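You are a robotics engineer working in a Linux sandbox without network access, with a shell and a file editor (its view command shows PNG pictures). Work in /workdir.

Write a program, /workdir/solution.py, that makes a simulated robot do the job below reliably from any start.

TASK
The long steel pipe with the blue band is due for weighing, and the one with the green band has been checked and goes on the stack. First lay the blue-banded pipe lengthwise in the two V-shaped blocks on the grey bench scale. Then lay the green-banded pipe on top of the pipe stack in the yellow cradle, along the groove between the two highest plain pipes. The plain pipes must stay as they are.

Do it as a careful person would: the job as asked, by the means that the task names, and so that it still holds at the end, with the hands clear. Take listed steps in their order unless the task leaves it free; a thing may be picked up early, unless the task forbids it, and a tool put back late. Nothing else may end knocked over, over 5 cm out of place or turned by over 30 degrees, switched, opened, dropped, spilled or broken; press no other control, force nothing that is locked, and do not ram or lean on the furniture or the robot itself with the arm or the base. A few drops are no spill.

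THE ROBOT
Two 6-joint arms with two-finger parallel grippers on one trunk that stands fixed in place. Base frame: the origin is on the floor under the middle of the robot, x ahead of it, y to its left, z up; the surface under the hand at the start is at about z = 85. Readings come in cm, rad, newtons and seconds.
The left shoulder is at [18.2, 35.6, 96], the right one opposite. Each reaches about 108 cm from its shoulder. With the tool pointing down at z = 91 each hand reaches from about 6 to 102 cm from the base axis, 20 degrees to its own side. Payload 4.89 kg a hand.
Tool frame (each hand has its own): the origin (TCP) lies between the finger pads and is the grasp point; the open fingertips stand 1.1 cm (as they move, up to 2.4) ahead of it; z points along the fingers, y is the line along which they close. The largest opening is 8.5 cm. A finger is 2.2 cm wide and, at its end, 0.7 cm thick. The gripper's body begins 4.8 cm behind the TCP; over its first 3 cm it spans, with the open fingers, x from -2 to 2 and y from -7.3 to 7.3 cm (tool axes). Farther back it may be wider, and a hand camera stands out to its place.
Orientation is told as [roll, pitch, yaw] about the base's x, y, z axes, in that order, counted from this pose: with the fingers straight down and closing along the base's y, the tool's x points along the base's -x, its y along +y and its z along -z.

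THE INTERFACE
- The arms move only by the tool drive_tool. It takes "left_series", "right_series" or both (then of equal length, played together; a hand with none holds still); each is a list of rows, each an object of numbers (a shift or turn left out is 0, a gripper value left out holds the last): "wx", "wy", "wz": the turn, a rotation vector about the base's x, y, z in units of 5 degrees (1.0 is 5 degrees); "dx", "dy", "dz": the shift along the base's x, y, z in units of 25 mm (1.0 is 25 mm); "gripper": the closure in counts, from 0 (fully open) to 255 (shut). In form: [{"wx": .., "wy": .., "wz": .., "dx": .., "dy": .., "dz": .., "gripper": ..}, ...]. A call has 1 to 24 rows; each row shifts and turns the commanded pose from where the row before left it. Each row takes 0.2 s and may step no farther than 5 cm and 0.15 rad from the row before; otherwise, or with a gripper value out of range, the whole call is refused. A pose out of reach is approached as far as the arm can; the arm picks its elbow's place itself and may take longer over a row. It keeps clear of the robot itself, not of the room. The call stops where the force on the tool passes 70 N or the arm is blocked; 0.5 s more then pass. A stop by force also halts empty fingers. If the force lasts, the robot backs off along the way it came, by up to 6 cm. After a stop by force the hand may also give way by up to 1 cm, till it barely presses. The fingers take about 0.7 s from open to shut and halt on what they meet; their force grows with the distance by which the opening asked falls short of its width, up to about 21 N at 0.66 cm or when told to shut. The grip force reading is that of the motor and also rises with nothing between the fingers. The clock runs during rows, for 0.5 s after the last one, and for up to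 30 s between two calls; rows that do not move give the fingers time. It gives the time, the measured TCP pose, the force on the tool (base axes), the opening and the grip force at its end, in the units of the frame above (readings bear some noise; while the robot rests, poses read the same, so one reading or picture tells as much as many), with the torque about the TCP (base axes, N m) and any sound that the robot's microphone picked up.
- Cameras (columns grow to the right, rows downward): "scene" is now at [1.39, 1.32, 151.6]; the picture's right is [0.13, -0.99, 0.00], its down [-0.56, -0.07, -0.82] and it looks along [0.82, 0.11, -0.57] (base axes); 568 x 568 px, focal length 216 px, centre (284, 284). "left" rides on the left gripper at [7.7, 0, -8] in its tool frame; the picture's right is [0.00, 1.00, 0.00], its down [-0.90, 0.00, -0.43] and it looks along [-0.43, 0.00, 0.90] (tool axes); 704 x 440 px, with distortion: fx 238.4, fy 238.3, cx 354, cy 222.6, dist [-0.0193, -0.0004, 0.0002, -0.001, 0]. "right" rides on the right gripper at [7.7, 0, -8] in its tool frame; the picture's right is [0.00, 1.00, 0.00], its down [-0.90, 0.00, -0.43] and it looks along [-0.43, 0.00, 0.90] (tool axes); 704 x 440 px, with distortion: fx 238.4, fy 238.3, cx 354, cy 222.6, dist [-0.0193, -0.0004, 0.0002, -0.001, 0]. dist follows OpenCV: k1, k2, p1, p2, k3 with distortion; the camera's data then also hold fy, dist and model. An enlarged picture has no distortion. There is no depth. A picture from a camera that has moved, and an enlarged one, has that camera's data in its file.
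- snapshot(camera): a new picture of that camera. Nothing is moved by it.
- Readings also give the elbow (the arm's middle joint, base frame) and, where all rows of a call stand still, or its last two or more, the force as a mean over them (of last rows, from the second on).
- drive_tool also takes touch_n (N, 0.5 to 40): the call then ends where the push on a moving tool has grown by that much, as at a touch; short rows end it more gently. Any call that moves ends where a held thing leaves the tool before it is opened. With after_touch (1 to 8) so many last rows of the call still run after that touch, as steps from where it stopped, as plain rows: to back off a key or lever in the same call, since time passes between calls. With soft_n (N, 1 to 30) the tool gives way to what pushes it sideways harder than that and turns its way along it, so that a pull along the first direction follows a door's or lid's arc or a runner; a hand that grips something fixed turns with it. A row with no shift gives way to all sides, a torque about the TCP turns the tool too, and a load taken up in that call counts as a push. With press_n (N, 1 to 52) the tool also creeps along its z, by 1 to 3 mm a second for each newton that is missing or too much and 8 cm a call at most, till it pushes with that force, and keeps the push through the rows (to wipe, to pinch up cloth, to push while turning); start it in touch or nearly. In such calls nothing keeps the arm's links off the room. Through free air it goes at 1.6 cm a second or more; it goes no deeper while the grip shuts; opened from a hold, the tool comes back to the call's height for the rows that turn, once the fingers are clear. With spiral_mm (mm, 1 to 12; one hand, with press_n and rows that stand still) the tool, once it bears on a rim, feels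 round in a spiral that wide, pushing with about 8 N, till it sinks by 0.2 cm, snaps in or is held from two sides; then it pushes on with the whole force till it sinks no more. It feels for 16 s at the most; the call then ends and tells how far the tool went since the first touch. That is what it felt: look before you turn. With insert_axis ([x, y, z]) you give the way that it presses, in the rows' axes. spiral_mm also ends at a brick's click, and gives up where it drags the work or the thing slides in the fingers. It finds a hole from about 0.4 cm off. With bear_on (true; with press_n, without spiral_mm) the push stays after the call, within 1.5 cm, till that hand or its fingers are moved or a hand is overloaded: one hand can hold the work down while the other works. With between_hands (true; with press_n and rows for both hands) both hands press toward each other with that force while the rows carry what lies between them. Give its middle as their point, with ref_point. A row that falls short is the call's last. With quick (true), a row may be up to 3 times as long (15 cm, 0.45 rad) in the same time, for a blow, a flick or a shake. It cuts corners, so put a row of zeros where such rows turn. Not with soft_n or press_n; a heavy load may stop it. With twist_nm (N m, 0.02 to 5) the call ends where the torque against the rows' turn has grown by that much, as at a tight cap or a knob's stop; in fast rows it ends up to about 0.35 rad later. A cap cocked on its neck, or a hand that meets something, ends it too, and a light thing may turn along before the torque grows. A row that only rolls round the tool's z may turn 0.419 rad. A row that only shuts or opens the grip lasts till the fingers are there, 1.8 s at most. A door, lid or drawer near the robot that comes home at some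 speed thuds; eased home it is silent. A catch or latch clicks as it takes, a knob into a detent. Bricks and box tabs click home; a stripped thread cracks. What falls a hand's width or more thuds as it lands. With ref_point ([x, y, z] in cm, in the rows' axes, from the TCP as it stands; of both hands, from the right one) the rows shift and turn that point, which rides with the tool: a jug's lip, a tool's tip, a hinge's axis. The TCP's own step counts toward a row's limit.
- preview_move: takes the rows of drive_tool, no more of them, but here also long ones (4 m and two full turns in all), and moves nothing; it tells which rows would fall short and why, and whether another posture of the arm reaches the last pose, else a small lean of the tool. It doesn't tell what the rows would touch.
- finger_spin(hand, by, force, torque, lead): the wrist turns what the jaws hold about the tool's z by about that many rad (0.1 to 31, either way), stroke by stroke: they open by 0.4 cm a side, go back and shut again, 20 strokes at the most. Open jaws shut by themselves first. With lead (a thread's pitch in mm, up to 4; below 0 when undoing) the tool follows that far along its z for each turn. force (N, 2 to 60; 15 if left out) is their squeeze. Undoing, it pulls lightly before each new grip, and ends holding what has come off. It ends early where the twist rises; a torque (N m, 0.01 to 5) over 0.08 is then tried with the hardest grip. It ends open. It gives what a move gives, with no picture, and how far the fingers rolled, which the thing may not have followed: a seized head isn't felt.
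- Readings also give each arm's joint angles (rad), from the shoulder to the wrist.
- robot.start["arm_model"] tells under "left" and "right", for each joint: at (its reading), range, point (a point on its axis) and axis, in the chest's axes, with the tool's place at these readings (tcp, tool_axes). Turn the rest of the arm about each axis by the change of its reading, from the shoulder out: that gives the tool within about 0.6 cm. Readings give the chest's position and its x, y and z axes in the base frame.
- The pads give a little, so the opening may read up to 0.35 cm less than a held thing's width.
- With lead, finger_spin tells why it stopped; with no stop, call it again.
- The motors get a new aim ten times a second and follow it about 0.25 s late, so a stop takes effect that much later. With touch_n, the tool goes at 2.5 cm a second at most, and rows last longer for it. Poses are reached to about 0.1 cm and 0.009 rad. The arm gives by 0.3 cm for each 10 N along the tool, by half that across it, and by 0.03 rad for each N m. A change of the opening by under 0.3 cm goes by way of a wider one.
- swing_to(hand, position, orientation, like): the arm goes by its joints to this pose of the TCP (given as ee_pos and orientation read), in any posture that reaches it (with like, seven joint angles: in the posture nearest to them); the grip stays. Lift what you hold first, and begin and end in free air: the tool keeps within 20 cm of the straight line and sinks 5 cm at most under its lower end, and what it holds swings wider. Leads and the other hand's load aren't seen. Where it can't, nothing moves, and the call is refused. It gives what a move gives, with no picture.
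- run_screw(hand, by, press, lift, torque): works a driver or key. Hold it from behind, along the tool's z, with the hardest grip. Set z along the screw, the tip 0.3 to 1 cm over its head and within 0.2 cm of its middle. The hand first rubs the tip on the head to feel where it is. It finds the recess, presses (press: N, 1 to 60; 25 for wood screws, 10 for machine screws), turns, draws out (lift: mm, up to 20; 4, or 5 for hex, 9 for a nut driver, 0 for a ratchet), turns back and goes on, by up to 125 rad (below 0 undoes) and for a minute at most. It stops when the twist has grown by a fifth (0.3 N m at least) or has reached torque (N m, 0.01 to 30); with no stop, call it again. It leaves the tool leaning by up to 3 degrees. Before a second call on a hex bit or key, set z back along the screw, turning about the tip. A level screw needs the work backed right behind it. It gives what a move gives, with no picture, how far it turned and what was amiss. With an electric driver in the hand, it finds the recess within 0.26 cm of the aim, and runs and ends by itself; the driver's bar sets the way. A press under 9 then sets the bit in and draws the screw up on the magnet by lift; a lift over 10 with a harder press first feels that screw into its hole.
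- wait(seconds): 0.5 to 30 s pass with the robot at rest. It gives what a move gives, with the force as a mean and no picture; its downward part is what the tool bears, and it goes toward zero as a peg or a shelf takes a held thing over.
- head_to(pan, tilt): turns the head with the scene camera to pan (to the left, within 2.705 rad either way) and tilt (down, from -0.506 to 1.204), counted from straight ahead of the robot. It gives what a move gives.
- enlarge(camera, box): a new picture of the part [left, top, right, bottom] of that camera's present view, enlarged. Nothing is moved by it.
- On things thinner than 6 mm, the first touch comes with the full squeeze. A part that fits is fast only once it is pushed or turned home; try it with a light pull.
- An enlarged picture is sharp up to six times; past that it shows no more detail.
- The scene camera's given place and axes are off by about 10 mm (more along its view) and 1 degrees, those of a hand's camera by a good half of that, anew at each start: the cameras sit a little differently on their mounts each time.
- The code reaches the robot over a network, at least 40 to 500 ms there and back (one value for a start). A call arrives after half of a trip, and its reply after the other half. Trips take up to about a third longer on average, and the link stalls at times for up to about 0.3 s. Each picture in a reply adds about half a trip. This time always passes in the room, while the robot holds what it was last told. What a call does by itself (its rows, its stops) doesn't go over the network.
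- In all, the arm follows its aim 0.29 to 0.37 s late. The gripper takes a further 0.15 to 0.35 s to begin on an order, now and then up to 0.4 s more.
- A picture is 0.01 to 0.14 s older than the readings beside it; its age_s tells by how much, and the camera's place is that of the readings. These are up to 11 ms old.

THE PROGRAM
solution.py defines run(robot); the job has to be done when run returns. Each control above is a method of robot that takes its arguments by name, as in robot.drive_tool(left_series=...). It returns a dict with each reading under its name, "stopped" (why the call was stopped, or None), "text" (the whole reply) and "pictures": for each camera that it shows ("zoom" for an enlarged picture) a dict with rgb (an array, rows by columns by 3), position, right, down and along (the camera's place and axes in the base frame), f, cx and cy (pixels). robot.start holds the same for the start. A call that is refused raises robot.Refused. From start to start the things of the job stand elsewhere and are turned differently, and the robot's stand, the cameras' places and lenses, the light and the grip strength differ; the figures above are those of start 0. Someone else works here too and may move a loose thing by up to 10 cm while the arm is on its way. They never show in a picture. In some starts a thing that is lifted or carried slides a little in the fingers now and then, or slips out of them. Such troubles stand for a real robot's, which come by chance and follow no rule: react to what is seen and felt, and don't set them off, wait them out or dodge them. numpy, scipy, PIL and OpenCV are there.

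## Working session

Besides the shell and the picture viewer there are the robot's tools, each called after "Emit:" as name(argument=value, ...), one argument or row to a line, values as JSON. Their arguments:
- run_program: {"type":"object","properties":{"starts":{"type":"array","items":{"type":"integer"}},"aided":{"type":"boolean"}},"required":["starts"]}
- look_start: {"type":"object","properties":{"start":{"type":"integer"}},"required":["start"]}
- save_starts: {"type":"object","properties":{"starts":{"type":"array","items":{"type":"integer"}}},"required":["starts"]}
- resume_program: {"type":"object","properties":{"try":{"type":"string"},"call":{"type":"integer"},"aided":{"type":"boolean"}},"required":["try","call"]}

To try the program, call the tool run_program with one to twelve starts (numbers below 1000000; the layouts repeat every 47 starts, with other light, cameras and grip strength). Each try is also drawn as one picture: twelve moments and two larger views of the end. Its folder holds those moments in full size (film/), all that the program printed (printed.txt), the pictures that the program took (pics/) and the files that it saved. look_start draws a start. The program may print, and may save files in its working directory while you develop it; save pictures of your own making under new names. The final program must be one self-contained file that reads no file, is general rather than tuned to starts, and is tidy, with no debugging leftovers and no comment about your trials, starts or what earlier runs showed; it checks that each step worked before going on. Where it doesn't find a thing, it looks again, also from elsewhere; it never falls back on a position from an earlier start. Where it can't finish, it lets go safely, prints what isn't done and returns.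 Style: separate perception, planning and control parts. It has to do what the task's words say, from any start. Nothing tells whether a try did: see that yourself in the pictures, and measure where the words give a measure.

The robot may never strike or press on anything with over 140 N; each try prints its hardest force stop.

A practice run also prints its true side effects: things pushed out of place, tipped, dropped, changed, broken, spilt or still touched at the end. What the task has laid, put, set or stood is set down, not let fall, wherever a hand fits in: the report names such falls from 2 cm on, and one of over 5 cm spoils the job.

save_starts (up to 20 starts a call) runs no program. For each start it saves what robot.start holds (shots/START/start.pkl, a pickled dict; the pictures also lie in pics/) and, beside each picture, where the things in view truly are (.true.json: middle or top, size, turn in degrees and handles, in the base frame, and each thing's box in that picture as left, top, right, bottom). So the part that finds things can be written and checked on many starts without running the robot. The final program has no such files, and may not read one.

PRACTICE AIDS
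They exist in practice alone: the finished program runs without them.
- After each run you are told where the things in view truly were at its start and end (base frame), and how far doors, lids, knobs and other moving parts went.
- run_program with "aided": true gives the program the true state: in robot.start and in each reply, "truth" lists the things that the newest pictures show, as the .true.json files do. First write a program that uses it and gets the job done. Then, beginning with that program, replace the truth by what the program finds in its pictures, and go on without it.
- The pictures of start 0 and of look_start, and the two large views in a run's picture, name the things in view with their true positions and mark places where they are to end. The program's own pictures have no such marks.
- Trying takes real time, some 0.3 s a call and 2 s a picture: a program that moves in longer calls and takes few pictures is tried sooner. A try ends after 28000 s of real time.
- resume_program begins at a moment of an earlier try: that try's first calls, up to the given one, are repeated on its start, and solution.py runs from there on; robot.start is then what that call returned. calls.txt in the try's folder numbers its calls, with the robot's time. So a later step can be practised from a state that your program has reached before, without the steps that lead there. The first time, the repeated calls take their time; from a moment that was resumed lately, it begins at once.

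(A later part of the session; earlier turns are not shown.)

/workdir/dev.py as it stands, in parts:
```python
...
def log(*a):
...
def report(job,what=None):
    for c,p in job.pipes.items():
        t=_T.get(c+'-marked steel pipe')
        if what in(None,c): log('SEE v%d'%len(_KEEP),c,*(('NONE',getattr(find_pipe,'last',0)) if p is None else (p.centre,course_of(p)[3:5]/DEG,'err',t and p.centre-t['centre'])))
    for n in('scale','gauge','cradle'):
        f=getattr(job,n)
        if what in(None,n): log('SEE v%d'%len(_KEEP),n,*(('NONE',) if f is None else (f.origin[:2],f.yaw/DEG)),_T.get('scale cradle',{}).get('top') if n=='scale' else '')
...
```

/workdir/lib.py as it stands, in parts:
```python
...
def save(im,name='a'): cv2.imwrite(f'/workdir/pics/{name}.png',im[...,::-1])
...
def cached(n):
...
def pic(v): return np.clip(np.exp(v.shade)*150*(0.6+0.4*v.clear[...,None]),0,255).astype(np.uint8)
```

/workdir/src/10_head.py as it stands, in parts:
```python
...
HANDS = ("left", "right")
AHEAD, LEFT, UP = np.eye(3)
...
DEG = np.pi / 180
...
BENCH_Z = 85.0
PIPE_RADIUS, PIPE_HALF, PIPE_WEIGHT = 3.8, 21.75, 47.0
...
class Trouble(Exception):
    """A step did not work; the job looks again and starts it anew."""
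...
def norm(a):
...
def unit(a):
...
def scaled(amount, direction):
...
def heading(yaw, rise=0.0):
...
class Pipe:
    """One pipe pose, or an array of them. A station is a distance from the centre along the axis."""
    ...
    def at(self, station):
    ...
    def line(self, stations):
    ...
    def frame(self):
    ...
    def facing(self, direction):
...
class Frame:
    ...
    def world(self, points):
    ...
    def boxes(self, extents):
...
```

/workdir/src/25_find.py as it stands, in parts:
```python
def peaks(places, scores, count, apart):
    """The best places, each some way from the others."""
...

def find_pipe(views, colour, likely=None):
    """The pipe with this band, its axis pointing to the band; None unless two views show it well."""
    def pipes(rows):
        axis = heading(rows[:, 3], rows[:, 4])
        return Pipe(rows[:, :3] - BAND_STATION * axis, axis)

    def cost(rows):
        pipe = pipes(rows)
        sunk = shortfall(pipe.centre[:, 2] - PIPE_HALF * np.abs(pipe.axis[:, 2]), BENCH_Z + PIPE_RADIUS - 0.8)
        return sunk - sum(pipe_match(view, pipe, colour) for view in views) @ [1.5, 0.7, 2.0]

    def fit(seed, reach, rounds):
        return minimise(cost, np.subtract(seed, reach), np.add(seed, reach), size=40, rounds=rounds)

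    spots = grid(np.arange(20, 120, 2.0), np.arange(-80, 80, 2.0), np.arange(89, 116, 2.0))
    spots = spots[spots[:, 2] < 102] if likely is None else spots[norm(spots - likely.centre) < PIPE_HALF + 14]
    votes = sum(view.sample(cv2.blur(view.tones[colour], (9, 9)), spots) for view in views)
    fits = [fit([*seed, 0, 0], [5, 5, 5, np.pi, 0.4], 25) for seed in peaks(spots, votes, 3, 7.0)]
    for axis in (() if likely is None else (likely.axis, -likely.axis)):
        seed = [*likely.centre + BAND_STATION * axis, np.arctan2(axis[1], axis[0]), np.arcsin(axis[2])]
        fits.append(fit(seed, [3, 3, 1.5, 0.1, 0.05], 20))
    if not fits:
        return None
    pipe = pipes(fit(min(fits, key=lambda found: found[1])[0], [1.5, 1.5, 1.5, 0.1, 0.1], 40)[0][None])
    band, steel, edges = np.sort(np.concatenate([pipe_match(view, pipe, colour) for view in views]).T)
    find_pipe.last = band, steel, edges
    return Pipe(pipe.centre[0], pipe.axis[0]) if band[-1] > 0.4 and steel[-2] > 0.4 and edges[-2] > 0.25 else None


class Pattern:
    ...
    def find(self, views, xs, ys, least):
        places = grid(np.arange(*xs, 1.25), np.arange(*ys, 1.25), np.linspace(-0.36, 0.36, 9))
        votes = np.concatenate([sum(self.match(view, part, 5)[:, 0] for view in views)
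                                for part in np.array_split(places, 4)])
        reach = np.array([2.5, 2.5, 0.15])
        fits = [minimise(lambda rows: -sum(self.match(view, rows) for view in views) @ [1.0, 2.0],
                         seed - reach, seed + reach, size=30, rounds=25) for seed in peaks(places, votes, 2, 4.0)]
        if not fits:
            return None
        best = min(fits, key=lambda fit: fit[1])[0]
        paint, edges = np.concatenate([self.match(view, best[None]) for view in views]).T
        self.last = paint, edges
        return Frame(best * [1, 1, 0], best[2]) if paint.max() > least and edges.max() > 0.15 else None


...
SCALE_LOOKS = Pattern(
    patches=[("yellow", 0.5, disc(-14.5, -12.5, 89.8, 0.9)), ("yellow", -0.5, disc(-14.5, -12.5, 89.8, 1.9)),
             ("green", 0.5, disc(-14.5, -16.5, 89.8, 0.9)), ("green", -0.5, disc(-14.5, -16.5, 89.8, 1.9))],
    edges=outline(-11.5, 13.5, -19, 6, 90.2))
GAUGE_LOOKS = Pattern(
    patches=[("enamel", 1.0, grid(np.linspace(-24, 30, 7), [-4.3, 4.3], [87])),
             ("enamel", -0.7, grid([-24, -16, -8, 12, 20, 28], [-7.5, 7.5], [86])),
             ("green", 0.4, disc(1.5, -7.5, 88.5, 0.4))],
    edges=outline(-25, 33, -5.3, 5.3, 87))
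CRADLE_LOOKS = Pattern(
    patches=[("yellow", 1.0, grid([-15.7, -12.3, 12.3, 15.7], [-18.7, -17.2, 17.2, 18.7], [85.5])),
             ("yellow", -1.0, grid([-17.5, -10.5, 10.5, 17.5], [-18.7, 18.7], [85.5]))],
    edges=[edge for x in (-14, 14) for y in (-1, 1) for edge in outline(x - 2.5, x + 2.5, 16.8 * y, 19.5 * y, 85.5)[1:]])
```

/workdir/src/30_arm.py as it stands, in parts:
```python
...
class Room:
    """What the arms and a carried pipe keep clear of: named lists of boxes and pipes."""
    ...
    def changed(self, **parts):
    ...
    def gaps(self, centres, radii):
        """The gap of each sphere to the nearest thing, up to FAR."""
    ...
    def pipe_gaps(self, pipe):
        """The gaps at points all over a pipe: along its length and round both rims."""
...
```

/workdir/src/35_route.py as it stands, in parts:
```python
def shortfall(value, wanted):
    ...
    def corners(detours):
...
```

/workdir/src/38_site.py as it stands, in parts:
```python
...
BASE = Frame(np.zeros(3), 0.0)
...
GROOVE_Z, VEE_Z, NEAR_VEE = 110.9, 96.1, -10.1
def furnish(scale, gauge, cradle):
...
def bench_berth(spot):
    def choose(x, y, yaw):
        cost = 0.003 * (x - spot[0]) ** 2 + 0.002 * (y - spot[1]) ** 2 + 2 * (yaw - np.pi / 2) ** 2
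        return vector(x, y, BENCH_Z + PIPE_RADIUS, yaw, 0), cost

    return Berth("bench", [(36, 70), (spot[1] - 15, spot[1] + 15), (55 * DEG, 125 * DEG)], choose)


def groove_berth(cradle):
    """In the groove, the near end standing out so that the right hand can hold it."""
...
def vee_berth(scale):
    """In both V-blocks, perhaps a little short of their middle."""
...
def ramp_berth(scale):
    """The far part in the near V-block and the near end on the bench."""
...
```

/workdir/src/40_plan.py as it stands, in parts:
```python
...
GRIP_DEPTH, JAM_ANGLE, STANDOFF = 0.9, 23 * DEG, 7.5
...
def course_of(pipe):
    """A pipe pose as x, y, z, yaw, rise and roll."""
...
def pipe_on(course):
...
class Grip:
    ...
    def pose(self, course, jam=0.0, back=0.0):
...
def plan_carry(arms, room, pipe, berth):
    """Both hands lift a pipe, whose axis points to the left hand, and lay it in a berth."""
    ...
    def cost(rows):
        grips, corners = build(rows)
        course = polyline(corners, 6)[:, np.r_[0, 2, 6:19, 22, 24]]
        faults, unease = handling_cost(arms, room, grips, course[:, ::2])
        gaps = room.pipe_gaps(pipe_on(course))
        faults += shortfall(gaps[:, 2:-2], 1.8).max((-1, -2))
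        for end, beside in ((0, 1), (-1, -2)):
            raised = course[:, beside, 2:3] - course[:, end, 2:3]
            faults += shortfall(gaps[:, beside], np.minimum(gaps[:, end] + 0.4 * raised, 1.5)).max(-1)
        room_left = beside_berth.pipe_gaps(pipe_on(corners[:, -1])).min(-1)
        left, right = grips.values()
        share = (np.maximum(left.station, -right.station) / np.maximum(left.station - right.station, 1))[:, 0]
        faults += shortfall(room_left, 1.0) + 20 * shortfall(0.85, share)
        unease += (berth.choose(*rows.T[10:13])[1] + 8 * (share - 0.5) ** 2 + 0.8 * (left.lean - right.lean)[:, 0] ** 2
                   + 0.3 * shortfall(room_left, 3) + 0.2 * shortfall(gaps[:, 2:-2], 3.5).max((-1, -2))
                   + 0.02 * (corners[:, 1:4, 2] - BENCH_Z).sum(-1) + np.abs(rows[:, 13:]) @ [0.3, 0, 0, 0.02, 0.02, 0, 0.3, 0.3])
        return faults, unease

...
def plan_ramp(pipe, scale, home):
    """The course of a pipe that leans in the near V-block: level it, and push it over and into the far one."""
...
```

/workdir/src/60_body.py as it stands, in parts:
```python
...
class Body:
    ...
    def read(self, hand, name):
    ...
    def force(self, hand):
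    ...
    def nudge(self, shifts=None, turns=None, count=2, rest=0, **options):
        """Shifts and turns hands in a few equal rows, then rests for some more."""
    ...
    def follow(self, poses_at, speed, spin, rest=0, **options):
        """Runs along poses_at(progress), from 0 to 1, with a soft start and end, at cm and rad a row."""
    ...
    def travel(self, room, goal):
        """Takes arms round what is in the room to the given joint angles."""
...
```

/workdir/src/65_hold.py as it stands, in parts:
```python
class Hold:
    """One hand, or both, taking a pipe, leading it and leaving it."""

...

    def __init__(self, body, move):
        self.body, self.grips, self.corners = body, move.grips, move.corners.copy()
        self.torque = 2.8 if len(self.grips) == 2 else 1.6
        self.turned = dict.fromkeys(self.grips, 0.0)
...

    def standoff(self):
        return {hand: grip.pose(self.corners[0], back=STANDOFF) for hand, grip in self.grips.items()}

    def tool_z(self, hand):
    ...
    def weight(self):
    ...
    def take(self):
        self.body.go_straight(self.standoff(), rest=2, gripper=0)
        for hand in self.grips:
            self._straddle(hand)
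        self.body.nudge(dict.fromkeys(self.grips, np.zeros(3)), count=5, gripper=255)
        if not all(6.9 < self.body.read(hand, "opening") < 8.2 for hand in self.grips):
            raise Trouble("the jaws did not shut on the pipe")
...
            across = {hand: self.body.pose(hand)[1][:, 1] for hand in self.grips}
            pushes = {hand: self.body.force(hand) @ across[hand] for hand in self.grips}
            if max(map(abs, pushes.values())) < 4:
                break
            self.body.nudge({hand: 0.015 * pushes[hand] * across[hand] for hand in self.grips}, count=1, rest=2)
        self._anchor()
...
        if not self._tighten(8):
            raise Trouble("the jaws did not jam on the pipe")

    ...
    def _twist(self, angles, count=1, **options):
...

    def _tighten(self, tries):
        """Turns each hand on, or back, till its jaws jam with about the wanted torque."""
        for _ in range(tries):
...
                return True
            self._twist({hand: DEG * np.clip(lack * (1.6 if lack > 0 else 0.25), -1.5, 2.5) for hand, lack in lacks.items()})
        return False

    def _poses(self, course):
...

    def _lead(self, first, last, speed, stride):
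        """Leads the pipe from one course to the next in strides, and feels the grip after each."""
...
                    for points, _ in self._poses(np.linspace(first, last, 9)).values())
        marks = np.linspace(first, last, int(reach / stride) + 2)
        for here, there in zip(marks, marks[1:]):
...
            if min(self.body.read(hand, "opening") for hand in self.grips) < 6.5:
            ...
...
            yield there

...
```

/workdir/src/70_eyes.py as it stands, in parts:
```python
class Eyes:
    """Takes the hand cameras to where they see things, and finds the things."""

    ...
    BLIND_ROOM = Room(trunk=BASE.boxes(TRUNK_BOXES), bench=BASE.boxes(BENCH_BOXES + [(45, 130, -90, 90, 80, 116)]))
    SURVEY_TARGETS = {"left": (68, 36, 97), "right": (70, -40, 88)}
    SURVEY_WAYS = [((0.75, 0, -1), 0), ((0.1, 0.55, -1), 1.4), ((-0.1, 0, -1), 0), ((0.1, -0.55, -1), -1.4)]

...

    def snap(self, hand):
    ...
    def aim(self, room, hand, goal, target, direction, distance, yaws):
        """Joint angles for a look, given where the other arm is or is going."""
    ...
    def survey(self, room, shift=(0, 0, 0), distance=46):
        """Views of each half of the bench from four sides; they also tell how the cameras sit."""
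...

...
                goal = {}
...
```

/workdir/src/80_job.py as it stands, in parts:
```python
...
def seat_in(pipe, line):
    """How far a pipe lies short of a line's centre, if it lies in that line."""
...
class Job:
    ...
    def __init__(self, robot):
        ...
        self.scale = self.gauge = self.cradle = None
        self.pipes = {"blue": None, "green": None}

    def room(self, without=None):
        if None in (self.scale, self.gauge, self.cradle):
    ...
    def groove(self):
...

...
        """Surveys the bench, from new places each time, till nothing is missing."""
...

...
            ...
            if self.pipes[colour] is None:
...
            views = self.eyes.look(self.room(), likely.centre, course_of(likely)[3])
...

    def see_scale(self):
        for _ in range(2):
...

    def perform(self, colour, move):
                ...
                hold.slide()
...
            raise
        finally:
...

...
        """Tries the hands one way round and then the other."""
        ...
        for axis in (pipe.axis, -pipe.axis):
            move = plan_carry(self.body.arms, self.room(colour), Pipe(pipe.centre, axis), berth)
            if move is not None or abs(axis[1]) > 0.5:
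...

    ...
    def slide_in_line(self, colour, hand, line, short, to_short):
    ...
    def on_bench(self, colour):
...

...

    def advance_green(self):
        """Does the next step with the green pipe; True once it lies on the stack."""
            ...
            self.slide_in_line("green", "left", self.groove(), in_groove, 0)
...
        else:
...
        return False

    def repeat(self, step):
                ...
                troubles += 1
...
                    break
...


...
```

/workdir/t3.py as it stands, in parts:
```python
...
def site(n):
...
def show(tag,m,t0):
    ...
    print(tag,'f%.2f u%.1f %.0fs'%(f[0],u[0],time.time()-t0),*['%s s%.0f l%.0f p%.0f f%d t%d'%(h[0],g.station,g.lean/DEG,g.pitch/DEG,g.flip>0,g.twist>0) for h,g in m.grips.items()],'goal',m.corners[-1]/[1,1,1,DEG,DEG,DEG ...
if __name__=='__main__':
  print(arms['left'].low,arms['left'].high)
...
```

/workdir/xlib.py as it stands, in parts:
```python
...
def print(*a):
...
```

```bash
cd /workdir; python3 - <<'E'
import re
s=open('src/25_find.py').read()
s=s.replace('''    spots = spots[spots[:, 2] < 102] if likely is None else spots[norm(spots - likely.centre) < PIPE_HALF + 14]
''','')
s=s.replace("for seed in peaks(spots, votes, 3, 7.0)]","for seed in peaks(spots, votes, 4, 7.0)]")
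s=s.replace("def find_pipe(views, colour, likely=None):","def find_pipe(views, colour, likely, other=None):")
s=s.replace("for axis in (() if likely is None else (likely.axis, -likely.axis)):","for axis in (likely.axis, -likely.axis):")
s=s.replace("    if not fits:\n        return None\n    pipe =","    pipe =")
s=s.replace('''        return sunk - sum(''','''        merged = shortfall(Room(other=[other]).gaps(pipe.line(np.linspace(-18, 18, 7)), PIPE_RADIUS), -1).max(-1)
        return sunk + merged - sum(''')
s=s.replace("band[-1] > 0.4 and steel[-2] > 0.4 and edges[-2] > 0.25","band[-1] > 0.55 and steel[-2] > 0.35 and edges[-2] > 0.25")
s=s.replace("reach = np.array([2.5, 2.5, 0.15])","reach = np.array([4, 4, 0.4])").replace("size=30, rounds=25) for seed","size=40, rounds=35) for seed")
open('src/25_find.py','w').write(s)

s=open('src/40_plan.py').read()
s=s.replace("0.02 * (corners[:, 1:4, 2] - BENCH_Z).sum(-1)","0.003 * ((course[:, 2:-2, 2] - BENCH_Z) ** 2).mean(-1)\n                   + 0.06 * (corners[..., 2].max(-1) - BENCH_Z)")
open('src/40_plan.py','w').write(s)

s=open('src/65_hold.py').read()
a=s.index("    def _lead(")
s=s[:a]+'''    def holders(self):
        return [hand for hand in self.grips if 6.5 < self.body.read(hand, "opening") and self.turned[hand]]

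    def _lead(self, last, speed, stride):
        """Leads the pipe on to a course in strides, and feels the grip after each."""
        reach = max(norm(np.diff(points, axis=0)).sum()
                    for points, _ in self._poses(np.linspace(self.course, last, 9)).values())
        for there in np.linspace(self.course, last, int(reach / stride) + 2)[1:]:
            here, self.course = self.course, there
            if not self.body.follow(lambda progress: self._poses(here + scaled(progress, there - here)), speed, 0.06, rest=2):
                raise Trouble("the hands were stopped with the pipe")
            if len(self.holders()) < len(self.grips):
                raise Trouble("the pipe slipped out of a hand")
            self._tighten(3)
            yield

    def _misses(self):
        return {hand: point - self.body.pose(hand)[0] for hand, (point, _) in self._poses(self.course).items()}

    def _meet(self, within):
        """Makes up for the arms' sag, so that the pipe lies as planned."""
        axis = pipe_on(self.course).axis
        shifts = {hand: np.clip(miss - (miss @ axis) * axis, -1.5, 1.5) for hand, miss in self._misses().items()}
        if max(map(norm, shifts.values())) > within:
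            self.body.nudge(shifts, rest=2)

    def carry(self):
        """Lifts the pipe and brings it over its berth."""
        for corner, speed, within in zip(self.corners[1:-1], (0.8, 1.8, 1.8), (0.5, 0.8, 0.3)):
            for _ in self._lead(corner, speed, 28):
                if abs(self.weight() - PIPE_WEIGHT) > 15:
                    raise Trouble("the hands do not bear the pipe's weight")
            self._meet(within)

    def lay(self):
        """Lowers the pipe into its berth."""
        list(self._lead(self.corners[-1] + [0, 0, 1.8, 0, 0, 0], 0.8, 30))
        if not self.settle(4.5):
            raise Trouble("the pipe found no support")
        self.course = self.corners[-1]

    def slide(self):
        for corner in self.corners[1:]:
            for _ in self._lead(corner, 0.6, 5):
                if abs(sum(self.body.force(hand) for hand in self.grips) @ pipe_on(self.course).axis) > 42:
                    raise Trouble("the pipe sticks")
        way = unit(self.corners[-1, :3] - self.corners[-2, :3])
        self.body.nudge({hand: np.clip(miss @ way + 0.4, 0, 1.5) * way for hand, miss in self._misses().items()}, rest=2)
        self.settle(1.5)

    def settle(self, depth):
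        """Gives way to the forces, and sinks, till the pipe's rest has taken it over."""
        axis = pipe_on(self.course).axis
        floors = {hand: self.body.pose(hand)[0][2] - depth for hand in self.grips}
        for _ in range(int(8 + 2.5 * depth)):
            pushes = {hand: self.body.force(hand) - 0.6 * (self.body.force(hand) @ axis) * axis for hand in self.grips}
            if max(map(norm, pushes.values())) < 4.5:
                return True
            if any(self.body.pose(hand)[0][2] < floors[hand] for hand in self.grips):
                return False
            gains = {hand: np.array([0.025, 0.025, 0.06 if self.weight() > 40 else 0.03]) for hand in self.grips}
            self.body.nudge({hand: np.clip(gains[hand] * push, -0.6, 0.6) for hand, push in pushes.items()}, count=1, rest=2)
        return abs(self.weight()) < 10

    def put_down(self):
        """Lowers whatever the hands still bear onto what is below."""
        for _ in range(6):
            loaded = [hand for hand in self.holders() if self.body.force(hand)[2] < -7]
            if not loaded:
                return
            self._twist({hand: np.clip(self._lack(hand), 0, 3) * 1.6 * DEG for hand in loaded})
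            self.body.nudge(dict.fromkeys(loaded, -11 * UP), count=22, rest=2, touch_n=10)

    def leave(self):
        """Turns back, opens and draws the hands away."""
        if self.holders():
            self._twist({hand: -min(self.turned[hand], JAM_ANGLE + 3 * DEG) for hand in self.holders()}, count=4)
        self.body.nudge(dict.fromkeys(self.grips, np.zeros(3)), count=5, gripper=0)
        self.body.nudge({hand: -STANDOFF * self.tool_z(hand) for hand in self.grips}, count=7, rest=2)
'''
s=s.replace('''            lacks = {hand: self.torque + np.sign(grip.twist) * self.body.read(hand, "wrist_torque") @ self.tool_z(hand)
                     for hand, grip in self.grips.items()}
            if all(-1.7 < lack < 0.2 * self.torque for lack in lacks.values()):''','''            lacks = {hand: self._lack(hand) for hand in self.grips}
            if all(-1.7 < lack < 0.7 for lack in lacks.values()):''')
s=s.replace('''    def _tighten(''','''    def _lack(self, hand):
        return self.torque + np.sign(self.grips[hand].twist) * self.body.read(hand, "wrist_torque") @ self.tool_z(hand)

    def _tighten(''')
s=s.replace('''    GIVE = 0.025

''','').replace("2.8 if len(self.grips) == 2 else 1.6","2.9 if len(self.grips) == 2 else 1.8")
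s=s.replace("        self.seats = {}\n","        self.course, self.seats = self.corners[0], {}\n")
s=s.replace("self._twist(dict.fromkeys(self.grips, 17 * DEG), count=5)","self._twist(dict.fromkeys(self.grips, (14 + 2.2 * self.torque) * DEG), count=6)")
open('src/65_hold.py','w').write(s)

s=open('src/70_eyes.py').read()
a=s.index("    def look(")
s=s[:a]+'''    def look(self, room, target, yaw, distance=34):
        """Two views, from either side, of something that lies along that yaw."""
        hand = "left" if target[1] > 22 else "right"
        goal, views = {HANDS[hand == "left"]: self.PARKED}, []
        for side in (0.4, -0.4):
            joints = self.aim(room, hand, goal, target, side * heading(yaw + np.pi / 2) + 0.1 * AHEAD - UP,
                              distance, [yaw + np.pi / 2, yaw - np.pi / 2])
            if joints is not None:
                self.body.travel(room, {**goal, hand: joints})
                goal = {}
                views.append(self.snap(hand))
        return views
'''
s=s.replace('{"left": (68, 36, 97), "right": (70, -40, 88)}','{"left": (68, 36, 97), "right": (70, -38, 88)}')
open('src/70_eyes.py','w').write(s)

s=open('src/80_job.py').read()
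a=s.index("    def find_all("); b=s.index("    def see_scale(")
s=s[:a]+'''    def find_fixtures(self):
        """Surveys the bench, from new places each time, till no fixture is missing; gives the last views."""
        for shift, distance in (((0, 0, 0), 46), ((-16, -10, 0), 50), ((10, 0, 0), 55)):
            views = self.eyes.survey(Eyes.BLIND_ROOM, shift, distance)
            self.scale = self.scale or SCALE_LOOKS.find(views["right"], (35, 115), (-80, -10), 0.55)
            self.gauge = self.gauge or GAUGE_LOOKS.find(views["right"], (55, 105), (-55, 5), 0.5)
            self.cradle = self.cradle or CRADLE_LOOKS.find(views["left"], (55, 105), (15, 75), 0.2)
            report(self)
            if None not in (self.scale, self.gauge, self.cradle):
                return views
        raise Trouble("the scale, the gauge or the cradle was not found")

    def find_all(self):
        views = self.find_fixtures()
        in_gauge = Pipe(self.gauge.world([2, 0, 94.4]), heading(self.gauge.yaw))
        for colour, hand, likely in (("blue", "left", self.groove()), ("green", "right", in_gauge)):
            self.pipes[colour] = find_pipe(views[hand], colour, likely) or self.search(colour, likely)
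            report(self, colour)

    def search(self, colour, likely):
        """Looks for a pipe from high up: first where it is likely to be, then over the rest of the bench."""
        other, views = self.pipes["blue" if colour == "green" else "green"], []
        room = self.room(colour).changed(unknown=BASE.boxes([(35, 110, -70, 60, 80, 108)]))
        for x, y in (likely.centre[:2], likely.centre[:2], (52, 0), (60, -45), (62, 42), (85, -10), (85, -50), (38, -25)):
            views += self.eyes.look(room, np.array([x, y, 92.0]), np.pi / 4 * len(views), 48)
            pipe = find_pipe(views, colour, likely, other)
            log('SEARCH', len(views), pipe and pipe.centre)
            if pipe is not None:
                return pipe
        raise Trouble(f"the {colour} pipe was not found")

    def see_pipe(self, colour):
        """Looks at a pipe from near by, and again if it proves to lie elsewhere."""
        other = self.pipes["blue" if colour == "green" else "green"]
        for _ in range(3):
            likely = self.pipes[colour]
            if self.lost == colour:
                likely = self.pipes[colour] = self.search(colour, likely)
            pipe = find_pipe(self.eyes.look(self.room(), likely.centre, course_of(likely)[3]), colour, likely, other)
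            self.pipes[colour], self.lost = (likely, colour) if pipe is None else (pipe, None)
            report(self, colour)
            if pipe is not None and norm(pipe.centre - likely.centre) < 8:
                return pipe
        raise Trouble(f"the {colour} pipe was not found")

'''+s[b:]
s=s.replace('''                self.find_all()
            x, y, _''','''                self.find_fixtures()
            x, y, _''')
s=s.replace('''"green": None}
''','''"green": None}
        self.lost = None
''',1)
s=s.replace('''            self.pipes[colour] = pipe_on(move.corners[-1])
        except Trouble:
            hold.settle(35)
            raise
        finally:
            hold.leave()''','''        except Trouble:
            self.lost = colour
            hold.put_down()
            raise
        finally:
            self.pipes[colour] = pipe_on(hold.course)
            hold.leave()''')
s=s.replace('''    def plan_carry(self, colour, berth):''','''    def plan_carry(self, colour, berth, keep_free=()):''').replace("plan_carry(self.body.arms, self.room(colour), Pipe","plan_carry(self.body.arms, self.room(colour).changed(free=keep_free), Pipe")
a=s.index("    def advance_blue("); b=s.index("    def advance_green(")
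s=s[:a]+'''    def green_in_way(self):
        vees = self.vees()
        places = Pipe(np.array([vees.centre, vees.at(-8), self.spot()]), np.array([vees.axis, vees.axis, LEFT]))
        return Room(green=[self.pipes["green"]]).pipe_gaps(places).min() < 2

    def park_green(self):
        """Lays the green pipe on the bench, beyond the blue one's spot."""
        self.see_pipe("green")
        keep_free = [] if self.on_bench("blue") else [Pipe(self.spot(43), LEFT)]
        self.perform("green", self.plan_carry("green", bench_berth(self.spot(61)), keep_free))
        self.see_pipe("green")

    def advance_blue(self):
        """Does the next step with the blue pipe; True once it lies in the V-blocks."""
        if self.lost == "green" or self.green_in_way() and not self.on_bench("green"):
            self.park_green()
        if self.pipes["blue"].centre[1] < 25 and not self.lost:
            self.see_scale()
        pipe, vees = self.see_pipe("blue"), self.vees()
        in_vees, in_groove = seat_in(pipe, vees), seat_in(pipe, self.groove())
        near_vee = (self.scale.world([NEAR_VEE, 0, VEE_Z]) - pipe.centre) @ pipe.facing(vees.axis).frame()
        if in_vees is not None and abs(in_vees) < 1.2:
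            return True
        if in_vees is not None and abs(in_vees) < 10:
            self.slide_in_line("blue", "right", vees, in_vees, 0)
        elif norm(near_vee[1:]) < 1.5 and 0 < near_vee[0] < PIPE_HALF and abs(pipe.axis @ vees.axis) > 0.9:
            self.slide("blue", "right", plan_ramp(pipe.facing(vees.axis), self.scale, vees), stations=(-19, -14), best_station=-18)
        elif in_groove is not None and in_groove < self.OVERHANG - 2:
            self.slide_in_line("blue", "left", self.groove(), in_groove, self.OVERHANG)
        elif self.on_bench("blue"):
            move = self.plan_carry("blue", vee_berth(self.scale)) or self.plan_carry("blue", ramp_berth(self.scale))
            if move is None and not self.on_bench("green"):
                self.park_green()
            else:
                self.perform("blue", move or self.plan_carry("blue", bench_berth(self.spot())))
        else:
            self.perform("blue", self.plan_carry("blue", bench_berth(self.spot())))
        return False

'''+s[b:]
s=s.replace('''        elif self.on_bench("green"):
            self.perform("green", self.plan_carry("green", groove_berth(self.cradle)))
        else:
            self.perform("green", self.plan_carry("green", bench_berth(self.spot())))
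''','''        else:
            move = self.plan_carry("green", groove_berth(self.cradle)) if self.on_bench("green") else None
            self.perform("green", move or self.plan_carry("green", bench_berth(self.spot())))
''').replace("if troubles > 1:","if troubles > 2:")
open('src/80_job.py','w').write(s)
s=open('dev.py').read()
s=s.replace("if what in(None,c): log(","if what==c: log(").replace("*(('NONE',getattr(find_pipe,'last',0)) if p is None else (","np.array([x[-2:] for x in find_pipe.last]).round(1),*(('NONE',) if job.lost==c else (")
open('dev.py','w').write(s)
E
cat > t6.py <<'E'
exec(open('t3.py').read().split("if __name__")[0]); exec(open('dbg.py').read()); search=xsearch
for n in map(int,sys.argv[1:]):
    scale,gauge,cradle,blue,green=site(n); room=furnish(scale,gauge,cradle)
    V,T,M=cached(n); green=find_pipe([v for v in V if v.hand=='right'],'green',green)
    spot=np.array([47,cradle.origin[1]-38]); home=Pipe(scale.world([0,0,VEE_Z]),heading(scale.yaw))
    gap=Room(g=[green]).pipe_gaps(Pipe(np.array([home.centre,home.at(-8),[*spot,88.8]]),np.array([home.axis,home.axis,LEFT]))).min(-1)
    green=green.facing([green.centre[1]/40,1,0]); print(n,green,gap)
    t0=time.time()
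    if gap.min()<2: r=room.changed(b=[blue,Pipe(np.r_[43,spot[1],88.8],LEFT)]); m=plan_carry(arms,r,green,bench_berth(spot+[14,0])); show('   park',m,t0)
    else: r=room.changed(b=[home]); m=plan_carry(arms,r,green,bench_berth(spot)); show('   T3',m,t0)
E
export OMP_NUM_THREADS=1 OPENBLAS_NUM_THREADS=1; python3 t6.py 0 4 8 10 14 >/tmp/a & python3 t6.py 16 19 31 40 46; wait; cat /tmp/a
```

```text
16 Pipe(centre=array([ 77.9, -28.1,  95.1]), axis=array([-1. , -0.2, -0.1])) [6. 6. 6.]
   T3 f0.00 u4.6 4s l s6 l42 p-3 f1 t1 r s-7 l12 p3 f1 t0 goal [  46.9    6.2   88.8 -267.1    0.   -18.8] z [ 95.1 108.4 100.2  91.8  88.8]
19 Pipe(centre=array([ 72.4, -25.3,  90.3]), axis=array([ 0.,  1., -0.])) [-2.7  0.   6. ]
   park f0.97 u2.3 5s l s12 l-5 p0 f1 t0 r s-12 l-7 p-0 f1 t1 goal [ 62.8   4.3  88.8 116.3   0.    6.5] z [90.3 97.9 94.7 91.8 88.8]
31 Pipe(centre=array([ 72.3, -26.9,  90.5]), axis=array([ 0. ,  1. , -0.1])) [-3.  -0.3  6. ]
   park f0.63 u3.2 4s l s10 l-18 p0 f0 t1 r s-9 l-24 p0 f0 t0 goal [ 63.3   4.4  88.8 117.9   0.   21.4] z [ 90.5 108.3  94.6  92.8  88.8]
40 Pipe(centre=array([ 79.8, -45.2,  88.7]), axis=array([-0.9,  0.3, -0. ])) [3.1 4.8 6. ]
   T3 f4.96 u6.8 4s l s19 l31 p-3 f1 t0 r s-11 l3 p-1 f1 t1 goal [45.5  6.8 88.8 92.3  0.  -5.9] z [ 88.7 105.2 105.2  91.8  88.8]
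46 Pipe(centre=array([ 82.9, -33.5,  92.7]), axis=array([-0.9,  0.3,  0.2])) [5. 5. 6.]
   T3 f0.44 u6.0 4s l s19 l34 p-3 f1 t0 r s-3 l19 p7 f0 t1 goal [ 47.5   5.   88.8  92.6   0.  -21.8] z [ 92.7 112.   94.4  92.3  88.8]
0 Pipe(centre=array([ 79.8, -20. ,  94.6]), axis=array([-1., -0., -0.])) [6. 6. 6.]
   T3 f0.00 u3.7 4s l s8 l23 p-2 f1 t1 r s-7 l-7 p-1 f1 t0 goal [  46.9   15.6   88.8 -269.1    0.    -0. ] z [ 94.6 109.3  93.6  92.3  88.8]
4 Pipe(centre=array([ 73.7, -26.2,  89.9]), axis=array([ 0.2,  1. , -0. ])) [6. 6. 6.]
   T3 f0.00 u2.3 4s l s16 l-7 p-0 f1 t0 r s-16 l-4 p0 f0 t1 goal [48.2  5.2 88.8 95.4  0.   5.4] z [ 89.9 106.8  92.7  92.3  88.8]
8 Pipe(centre=array([ 75.8, -24.9,  94.6]), axis=array([-1., -0., -0.])) [6. 6. 6.]
   T3 f0.14 u4.7 4s l s13 l9 p7 f1 t0 r s-12 l-2 p-1 f1 t1 goal [  43.5   10.2   88.8 -273.4    0.    -1.8] z [94.6 98.3 97.1 92.  88.8]
10 Pipe(centre=array([ 58.8, -24.7,  93.4]), axis=array([-0.8,  0.6, -0.2])) [ 5.6  5.5 -6.2]
   park f1.44 u3.3 4s l s11 l12 p-0 f1 t0 r s-12 l7 p0 f1 t1 goal [67.4 -0.  88.8 74.5  0.  -9.6] z [ 93.4 113.8  98.7  99.2  88.8]
14 Pipe(centre=array([ 79.6, -34.3,  92.8]), axis=array([-0.9, -0.3, -0.2])) [4.4 4.4 6. ]
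   T3 f0.00 u7.9 4s l s3 l47 p0 f1 t0 r s-14 l6 p-0 f1 t1 goal [  47.7    5.8   88.8 -268.1    0.   -23.7] z [ 92.8 109.6 107.1  91.9  88.8]
```

```bash
cd /workdir; sed -i 's/return Berth("bench", \[(36, 70)/return Berth("bench", [(38, 84)/' src/38_site.py
sed -i 's/bench_berth(self.spot(61))/bench_berth(self.spot(self.cradle.origin[0] - 4))/; s/Pipe(self.spot(43), LEFT)/Pipe(self.spot(), LEFT)/' src/80_job.py
sed -i 's/spot+\[14,0\]/[cradle.origin[0]-4,spot[1]]/; s/np.r_\[43,/np.r_[47,/' t6.py; echo "    if search.last[0][0]>0.1: explain(r,m.grips,m.corners,2)" >> t6.py; sed -i "s/; print('   self'.*//" dbg.py
export OMP_NUM_THREADS=1 OPENBLAS_NUM_THREADS=1; python3 t6.py 8 10 19 >/tmp/a & python3 t6.py 31 40 46; wait; cat /tmp/a; python3 t1.py 2>/dev/null; cat > t1.py <<'E'
exec(open('lib.py').read())
import sys
ims=[]
for n in (40,46):
    V,T,M=cached(n); ims+=[pic(v) for v in V if v.tag=='green']
save(np.vstack([np.hstack(ims[i:i+2]) for i in range(0,len(ims),2)]))
E
python3 t1.py
```

```text
31 Pipe(centre=array([ 72.3, -26.9,  90.5]), axis=array([ 0. ,  1. , -0.1])) [-3.  -0.3  6. ]
   park f1.00 u1.8 4s l s11 l-7 p-0 f1 t0 r s-10 l-5 p0 f0 t1 goal [75.   5.  88.8 90.   0.   6.7] z [90.5 98.3 95.  91.9 88.8]
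left slack [ 5.   5.9  5.9  6.5  6.9 10.2 10.5 10.5 10.5 10.5 10.5 10.5 10.5]
   gap-m [3.5 2.2 0.4 3.5 3.5 3.5 3.5 3.5 2.6 1.8 0.8 0.8 3.5]
   which [ 2 24 20  2  2  2  2  2  9  9  9  9  2]
right slack [10.5 10.5 10.5 10.5 10.5 10.5 10.5 10.5 10.5 10.5 10.5 10.5  9.7]
   gap-m [3.5 0.8 0.9 2.2 3.5 2.2 2.8 3.5 3.  2.1 1.5 1.  3.5]
   which [ 2 22 16 21  2 23 21  2 20 20 20 20  2]
between [9.4 9.4 9.4 9.4 9.4 9.4 9.4 9.4 9.4 9.4 9.4 9.4 9.4]
pipe [-1.9 -1.5  1.8  2.   1.8  1.8  2.9  1.5  0. ]
[[ 72.3 -26.9  90.5  88.6  -3.4   0. ]
 [ 72.4 -22.1  98.3  88.6  -3.4   0. ]
 [ 73.7  -8.6  95.   92.6  -1.7   3.4]
 [ 75.    5.   91.9  90.    0.    6.7]
 [ 75.    5.   88.8  90.    0.    6.7]]
40 Pipe(centre=array([ 79.8, -45.2,  88.7]), axis=array([-0.9,  0.3, -0. ])) [3.1 4.8 6. ]
   T3 f4.79 u6.6 3s l s19 l31 p-3 f1 t0 r s-11 l2 p-2 f1 t1 goal [48.1  2.3 88.8 91.   0.  -5.2] z [ 88.7 102.   98.   98.2  88.8]
left slack [ 2.5  1.2  1.2  1.5  1.2  7.5  7.1 10.  10.4 10.4 10.4 10.4 10.4]
   gap-m [-1.4 -4.1 -2.5 -0.2  2.3  3.5  3.5  3.5  1.8 -0.8 -2.8 -0.8 -2.8]
   which [16 17 16 16 21  2  2  2 17 19 17 17 16]
right slack [ 5.   6.8  6.8  6.6  5.9  9.9 10.5 10.5 10.1 10.1 10.1 10.5 10.5]
   gap-m [3.5 1.4 1.5 3.5 3.5 3.5 3.5 3.5 3.5 3.5 1.4 1.4 3.5]
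   which [ 2 23 23  2  2  2  2  2  2  2 24 24  2]
between [12.5 12.  12.  10.5  9.1 16.5 17.1 17.1 17.1 17.1 17.1 16.8 17.9]
pipe [-0.9  0.5  2.1  3.7  4.2  1.8  4.5  3.   0. ]
[[ 79.8 -45.2  88.7 161.8  -0.3   0. ]
 [ 76.7 -44.2 102.  161.8  -0.3   0. ]
 [ 74.4 -21.   98.  113.6  -0.1  -2.7]
 [ 48.1   2.3  98.2  91.    0.   -5.2]
 [ 48.1   2.3  88.8  91.    0.   -5.2]]
46 Pipe(centre=array([ 82.9, -33.5,  92.7]), axis=array([-0.9,  0.3,  0.2])) [5. 5. 6.]
   T3 f0.44 u6.4 4s l s19 l33 p-3 f1 t0 r s-3 l9 p-3 f1 t1 goal [ 47.5   4.8  88.8  92.5   0.  -12. ] z [ 92.7 112.   94.4  92.3  88.8]
left slack [ 1.2  2.5  2.5  2.5  1.2  8.6  9.4 10.1 10.4 10.4 10.4 10.4 10.4]
   gap-m [3.5 1.7 2.6 3.5 3.5 3.5 3.5 3.5 2.8 1.8 0.2 0.1 1.1]
   which [ 2 21 16  2  2  2  2  2 17 12 23 23 17]
right slack [ 1.2  4.9  4.9  4.5  2.8 10.5 10.5 10.5  7.7  7.7  7.7 10.5 10.5]
   gap-m [3.5 0.7 0.9 3.5 3.5 3.5 3.5 3.5 3.5 3.1 1.4 1.4 3.5]
   which [ 2 24 24  2  2  2  2  2  2 24 24 24  2]
between [8.4 6.1 6.1 6.2 6.3 9.  9.  9.  9.  9.  9.  8.7 9.7]
pipe [-1.9  3.3  6.   6.   3.5  3.5  3.5  1.8  0. ]
[[ 82.9 -33.5  92.7 160.3  11.2   0. ]
 [ 76.6 -31.3 112.  160.3  11.2   0. ]
 [ 62.1  -4.3  94.4 137.2   5.6  -6. ]
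 [ 47.5   4.8  92.3  92.5   0.  -12. ]
 [ 47.5   4.8  88.8  92.5   0.  -12. ]]
8 Pipe(centre=array([ 75.8, -24.9,  94.6]), axis=array([-1., -0., -0.])) [6. 6. 6.]
   T3 f0.14 u4.6 4s l s13 l9 p7 f1 t0 r s-12 l3 p1 f1 t1 goal [  44.8   10.5   88.8 -272.1    0.    -5.9] z [94.6 98.3 97.9 91.8 88.8]
left slack [ 1.3  3.4  3.4  2.3  1.2 10.4 10.5 10.5 10.4 10.4 10.1 10.1 10.4]
   gap-m [ 3.5 -0.1  0.3  1.8  3.1  3.5  1.8  1.9  3.5  3.2  1.7  1.4  3.5]
   which [ 2 16 24 23 23  2 21 21  2 23 23 23  2]
right slack [ 3.   5.6  5.6  4.3  2.9  9.  10.5 10.5  7.   7.   7.  10.5 10.5]
   gap-m [3.5 1.5 0.  1.8 3.5 3.5 3.5 3.5 3.5 3.  1.5 1.4 3.5]
   which [ 2 21 23 23  2  2  2  2  2 24 24 24  2]
between [ 0.8  1.4  1.4  1.4  1.4  6.3 10.7 10.7 10.7 10.7 10.7 10.1  9.3]
pipe [-1.9 -0.   1.8  1.8  1.8  2.7  3.   1.5  0. ]
[[  75.8  -24.9   94.6 -179.8   -0.8    0. ]
 [  77.4  -24.9   98.3 -179.8   -0.8    0. ]
 [  59.5   12.7   97.9 -241.2   -0.4   -2.9]
 [  44.8   10.5   91.8 -272.1    0.    -5.9]
 [  44.8   10.5   88.8 -272.1    0.    -5.9]]
10 Pipe(centre=array([ 58.8, -24.7,  93.4]), axis=array([-0.8,  0.6, -0.2])) [ 5.6  5.5 -6.2]
   park f1.27 u2.3 3s l s9 l14 p-0 f1 t0 r s-12 l8 p-0 f0 t1 goal [ 73.7  -0.   88.8  90.    0.  -11. ] z [ 93.4 103.2 100.5  91.8  88.8]
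left slack [10.  10.  10.  10.  10.  10.  10.2 10.4 10.5 10.5 10.5 10.5 10.5]
   gap-m [3.5 0.5 0.  1.9 3.5 3.5 3.5 3.5 3.5 2.9 1.5 1.5 3.5]
   which [ 2 16 20 23  2  2  2  2  2 19 23 23  2]
right slack [10.   9.8 10.  10.  10.  10.2 10.4 10.5 10.5 10.5 10.5 10.5 10.5]
   gap-m [3.5 1.5 1.6 3.5 3.5 3.5 3.5 3.5 3.5 3.  1.5 1.5 3.5]
   which [ 2 24 23  2  2  2  2  2  2 23 23 23  2]
between [5.2 4.4 4.4 4.7 5.  7.5 9.1 9.1 9.1 9.1 9.1 9.1 9.2]
pipe [-6.3 -1.3  1.8  1.8  4.8  2.6  2.9  1.5  0. ]
[[ 58.8 -24.7  93.4 140.3 -13.    0. ]
 [ 54.6 -21.2 103.2 140.3 -13.    0. ]
 [ 64.1 -10.6 100.5 115.2  -6.5  -5.5]
 [ 73.7  -0.   91.8  90.    0.  -11. ]
 [ 73.7  -0.   88.8  90.    0.  -11. ]]
19 Pipe(centre=array([ 72.4, -25.3,  90.3]), axis=array([ 0.,  1., -0.])) [-2.7  0.   6. ]
   park f0.97 u1.9 4s l s12 l-5 p-0 f1 t0 r s-12 l-7 p0 f0 t1 goal [75.1  5.  88.8 90.   0.   5. ] z [90.3 97.9 96.3 91.8 88.8]
left slack [ 5.2  6.5  6.5  7.   7.2  9.9 10.5 10.5 10.5 10.5 10.5 10.5 10.5]
   gap-m [3.5 2.3 2.4 3.5 3.5 3.5 3.5 3.5 2.3 1.5 0.5 0.5 3.5]
   which [ 2 24 24  2  2  2  2  2  9  9  9  9  2]
right slack [10.5 10.5 10.5 10.5 10.5 10.5 10.5 10.5 10.5 10.5 10.5 10.5 10.5]
   gap-m [3.5 0.7 0.5 1.9 3.3 2.4 2.9 3.5 3.4 2.8 1.5 1.2 3.5]
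   which [ 2 22 16 21 23 23 23  2 22 20 23 20  2]
between [11.3 11.3 11.3 11.3 11.3 11.3 11.3 11.3 11.3 11.3 11.3 11.3 11.3]
pipe [-1.9 -1.4  1.8  2.4  2.4  1.8  2.9  1.5  0. ]
[[ 72.4 -25.3  90.3  88.4  -2.7   0. ]
 [ 72.5 -20.6  97.9  88.4  -2.7   0. ]
 [ 74.   -7.8  96.3  89.8  -1.3   2.5]
 [ 75.1   5.   91.8  90.    0.    5. ]
 [ 75.1   5.   88.8  90.    0.    5. ]]
```

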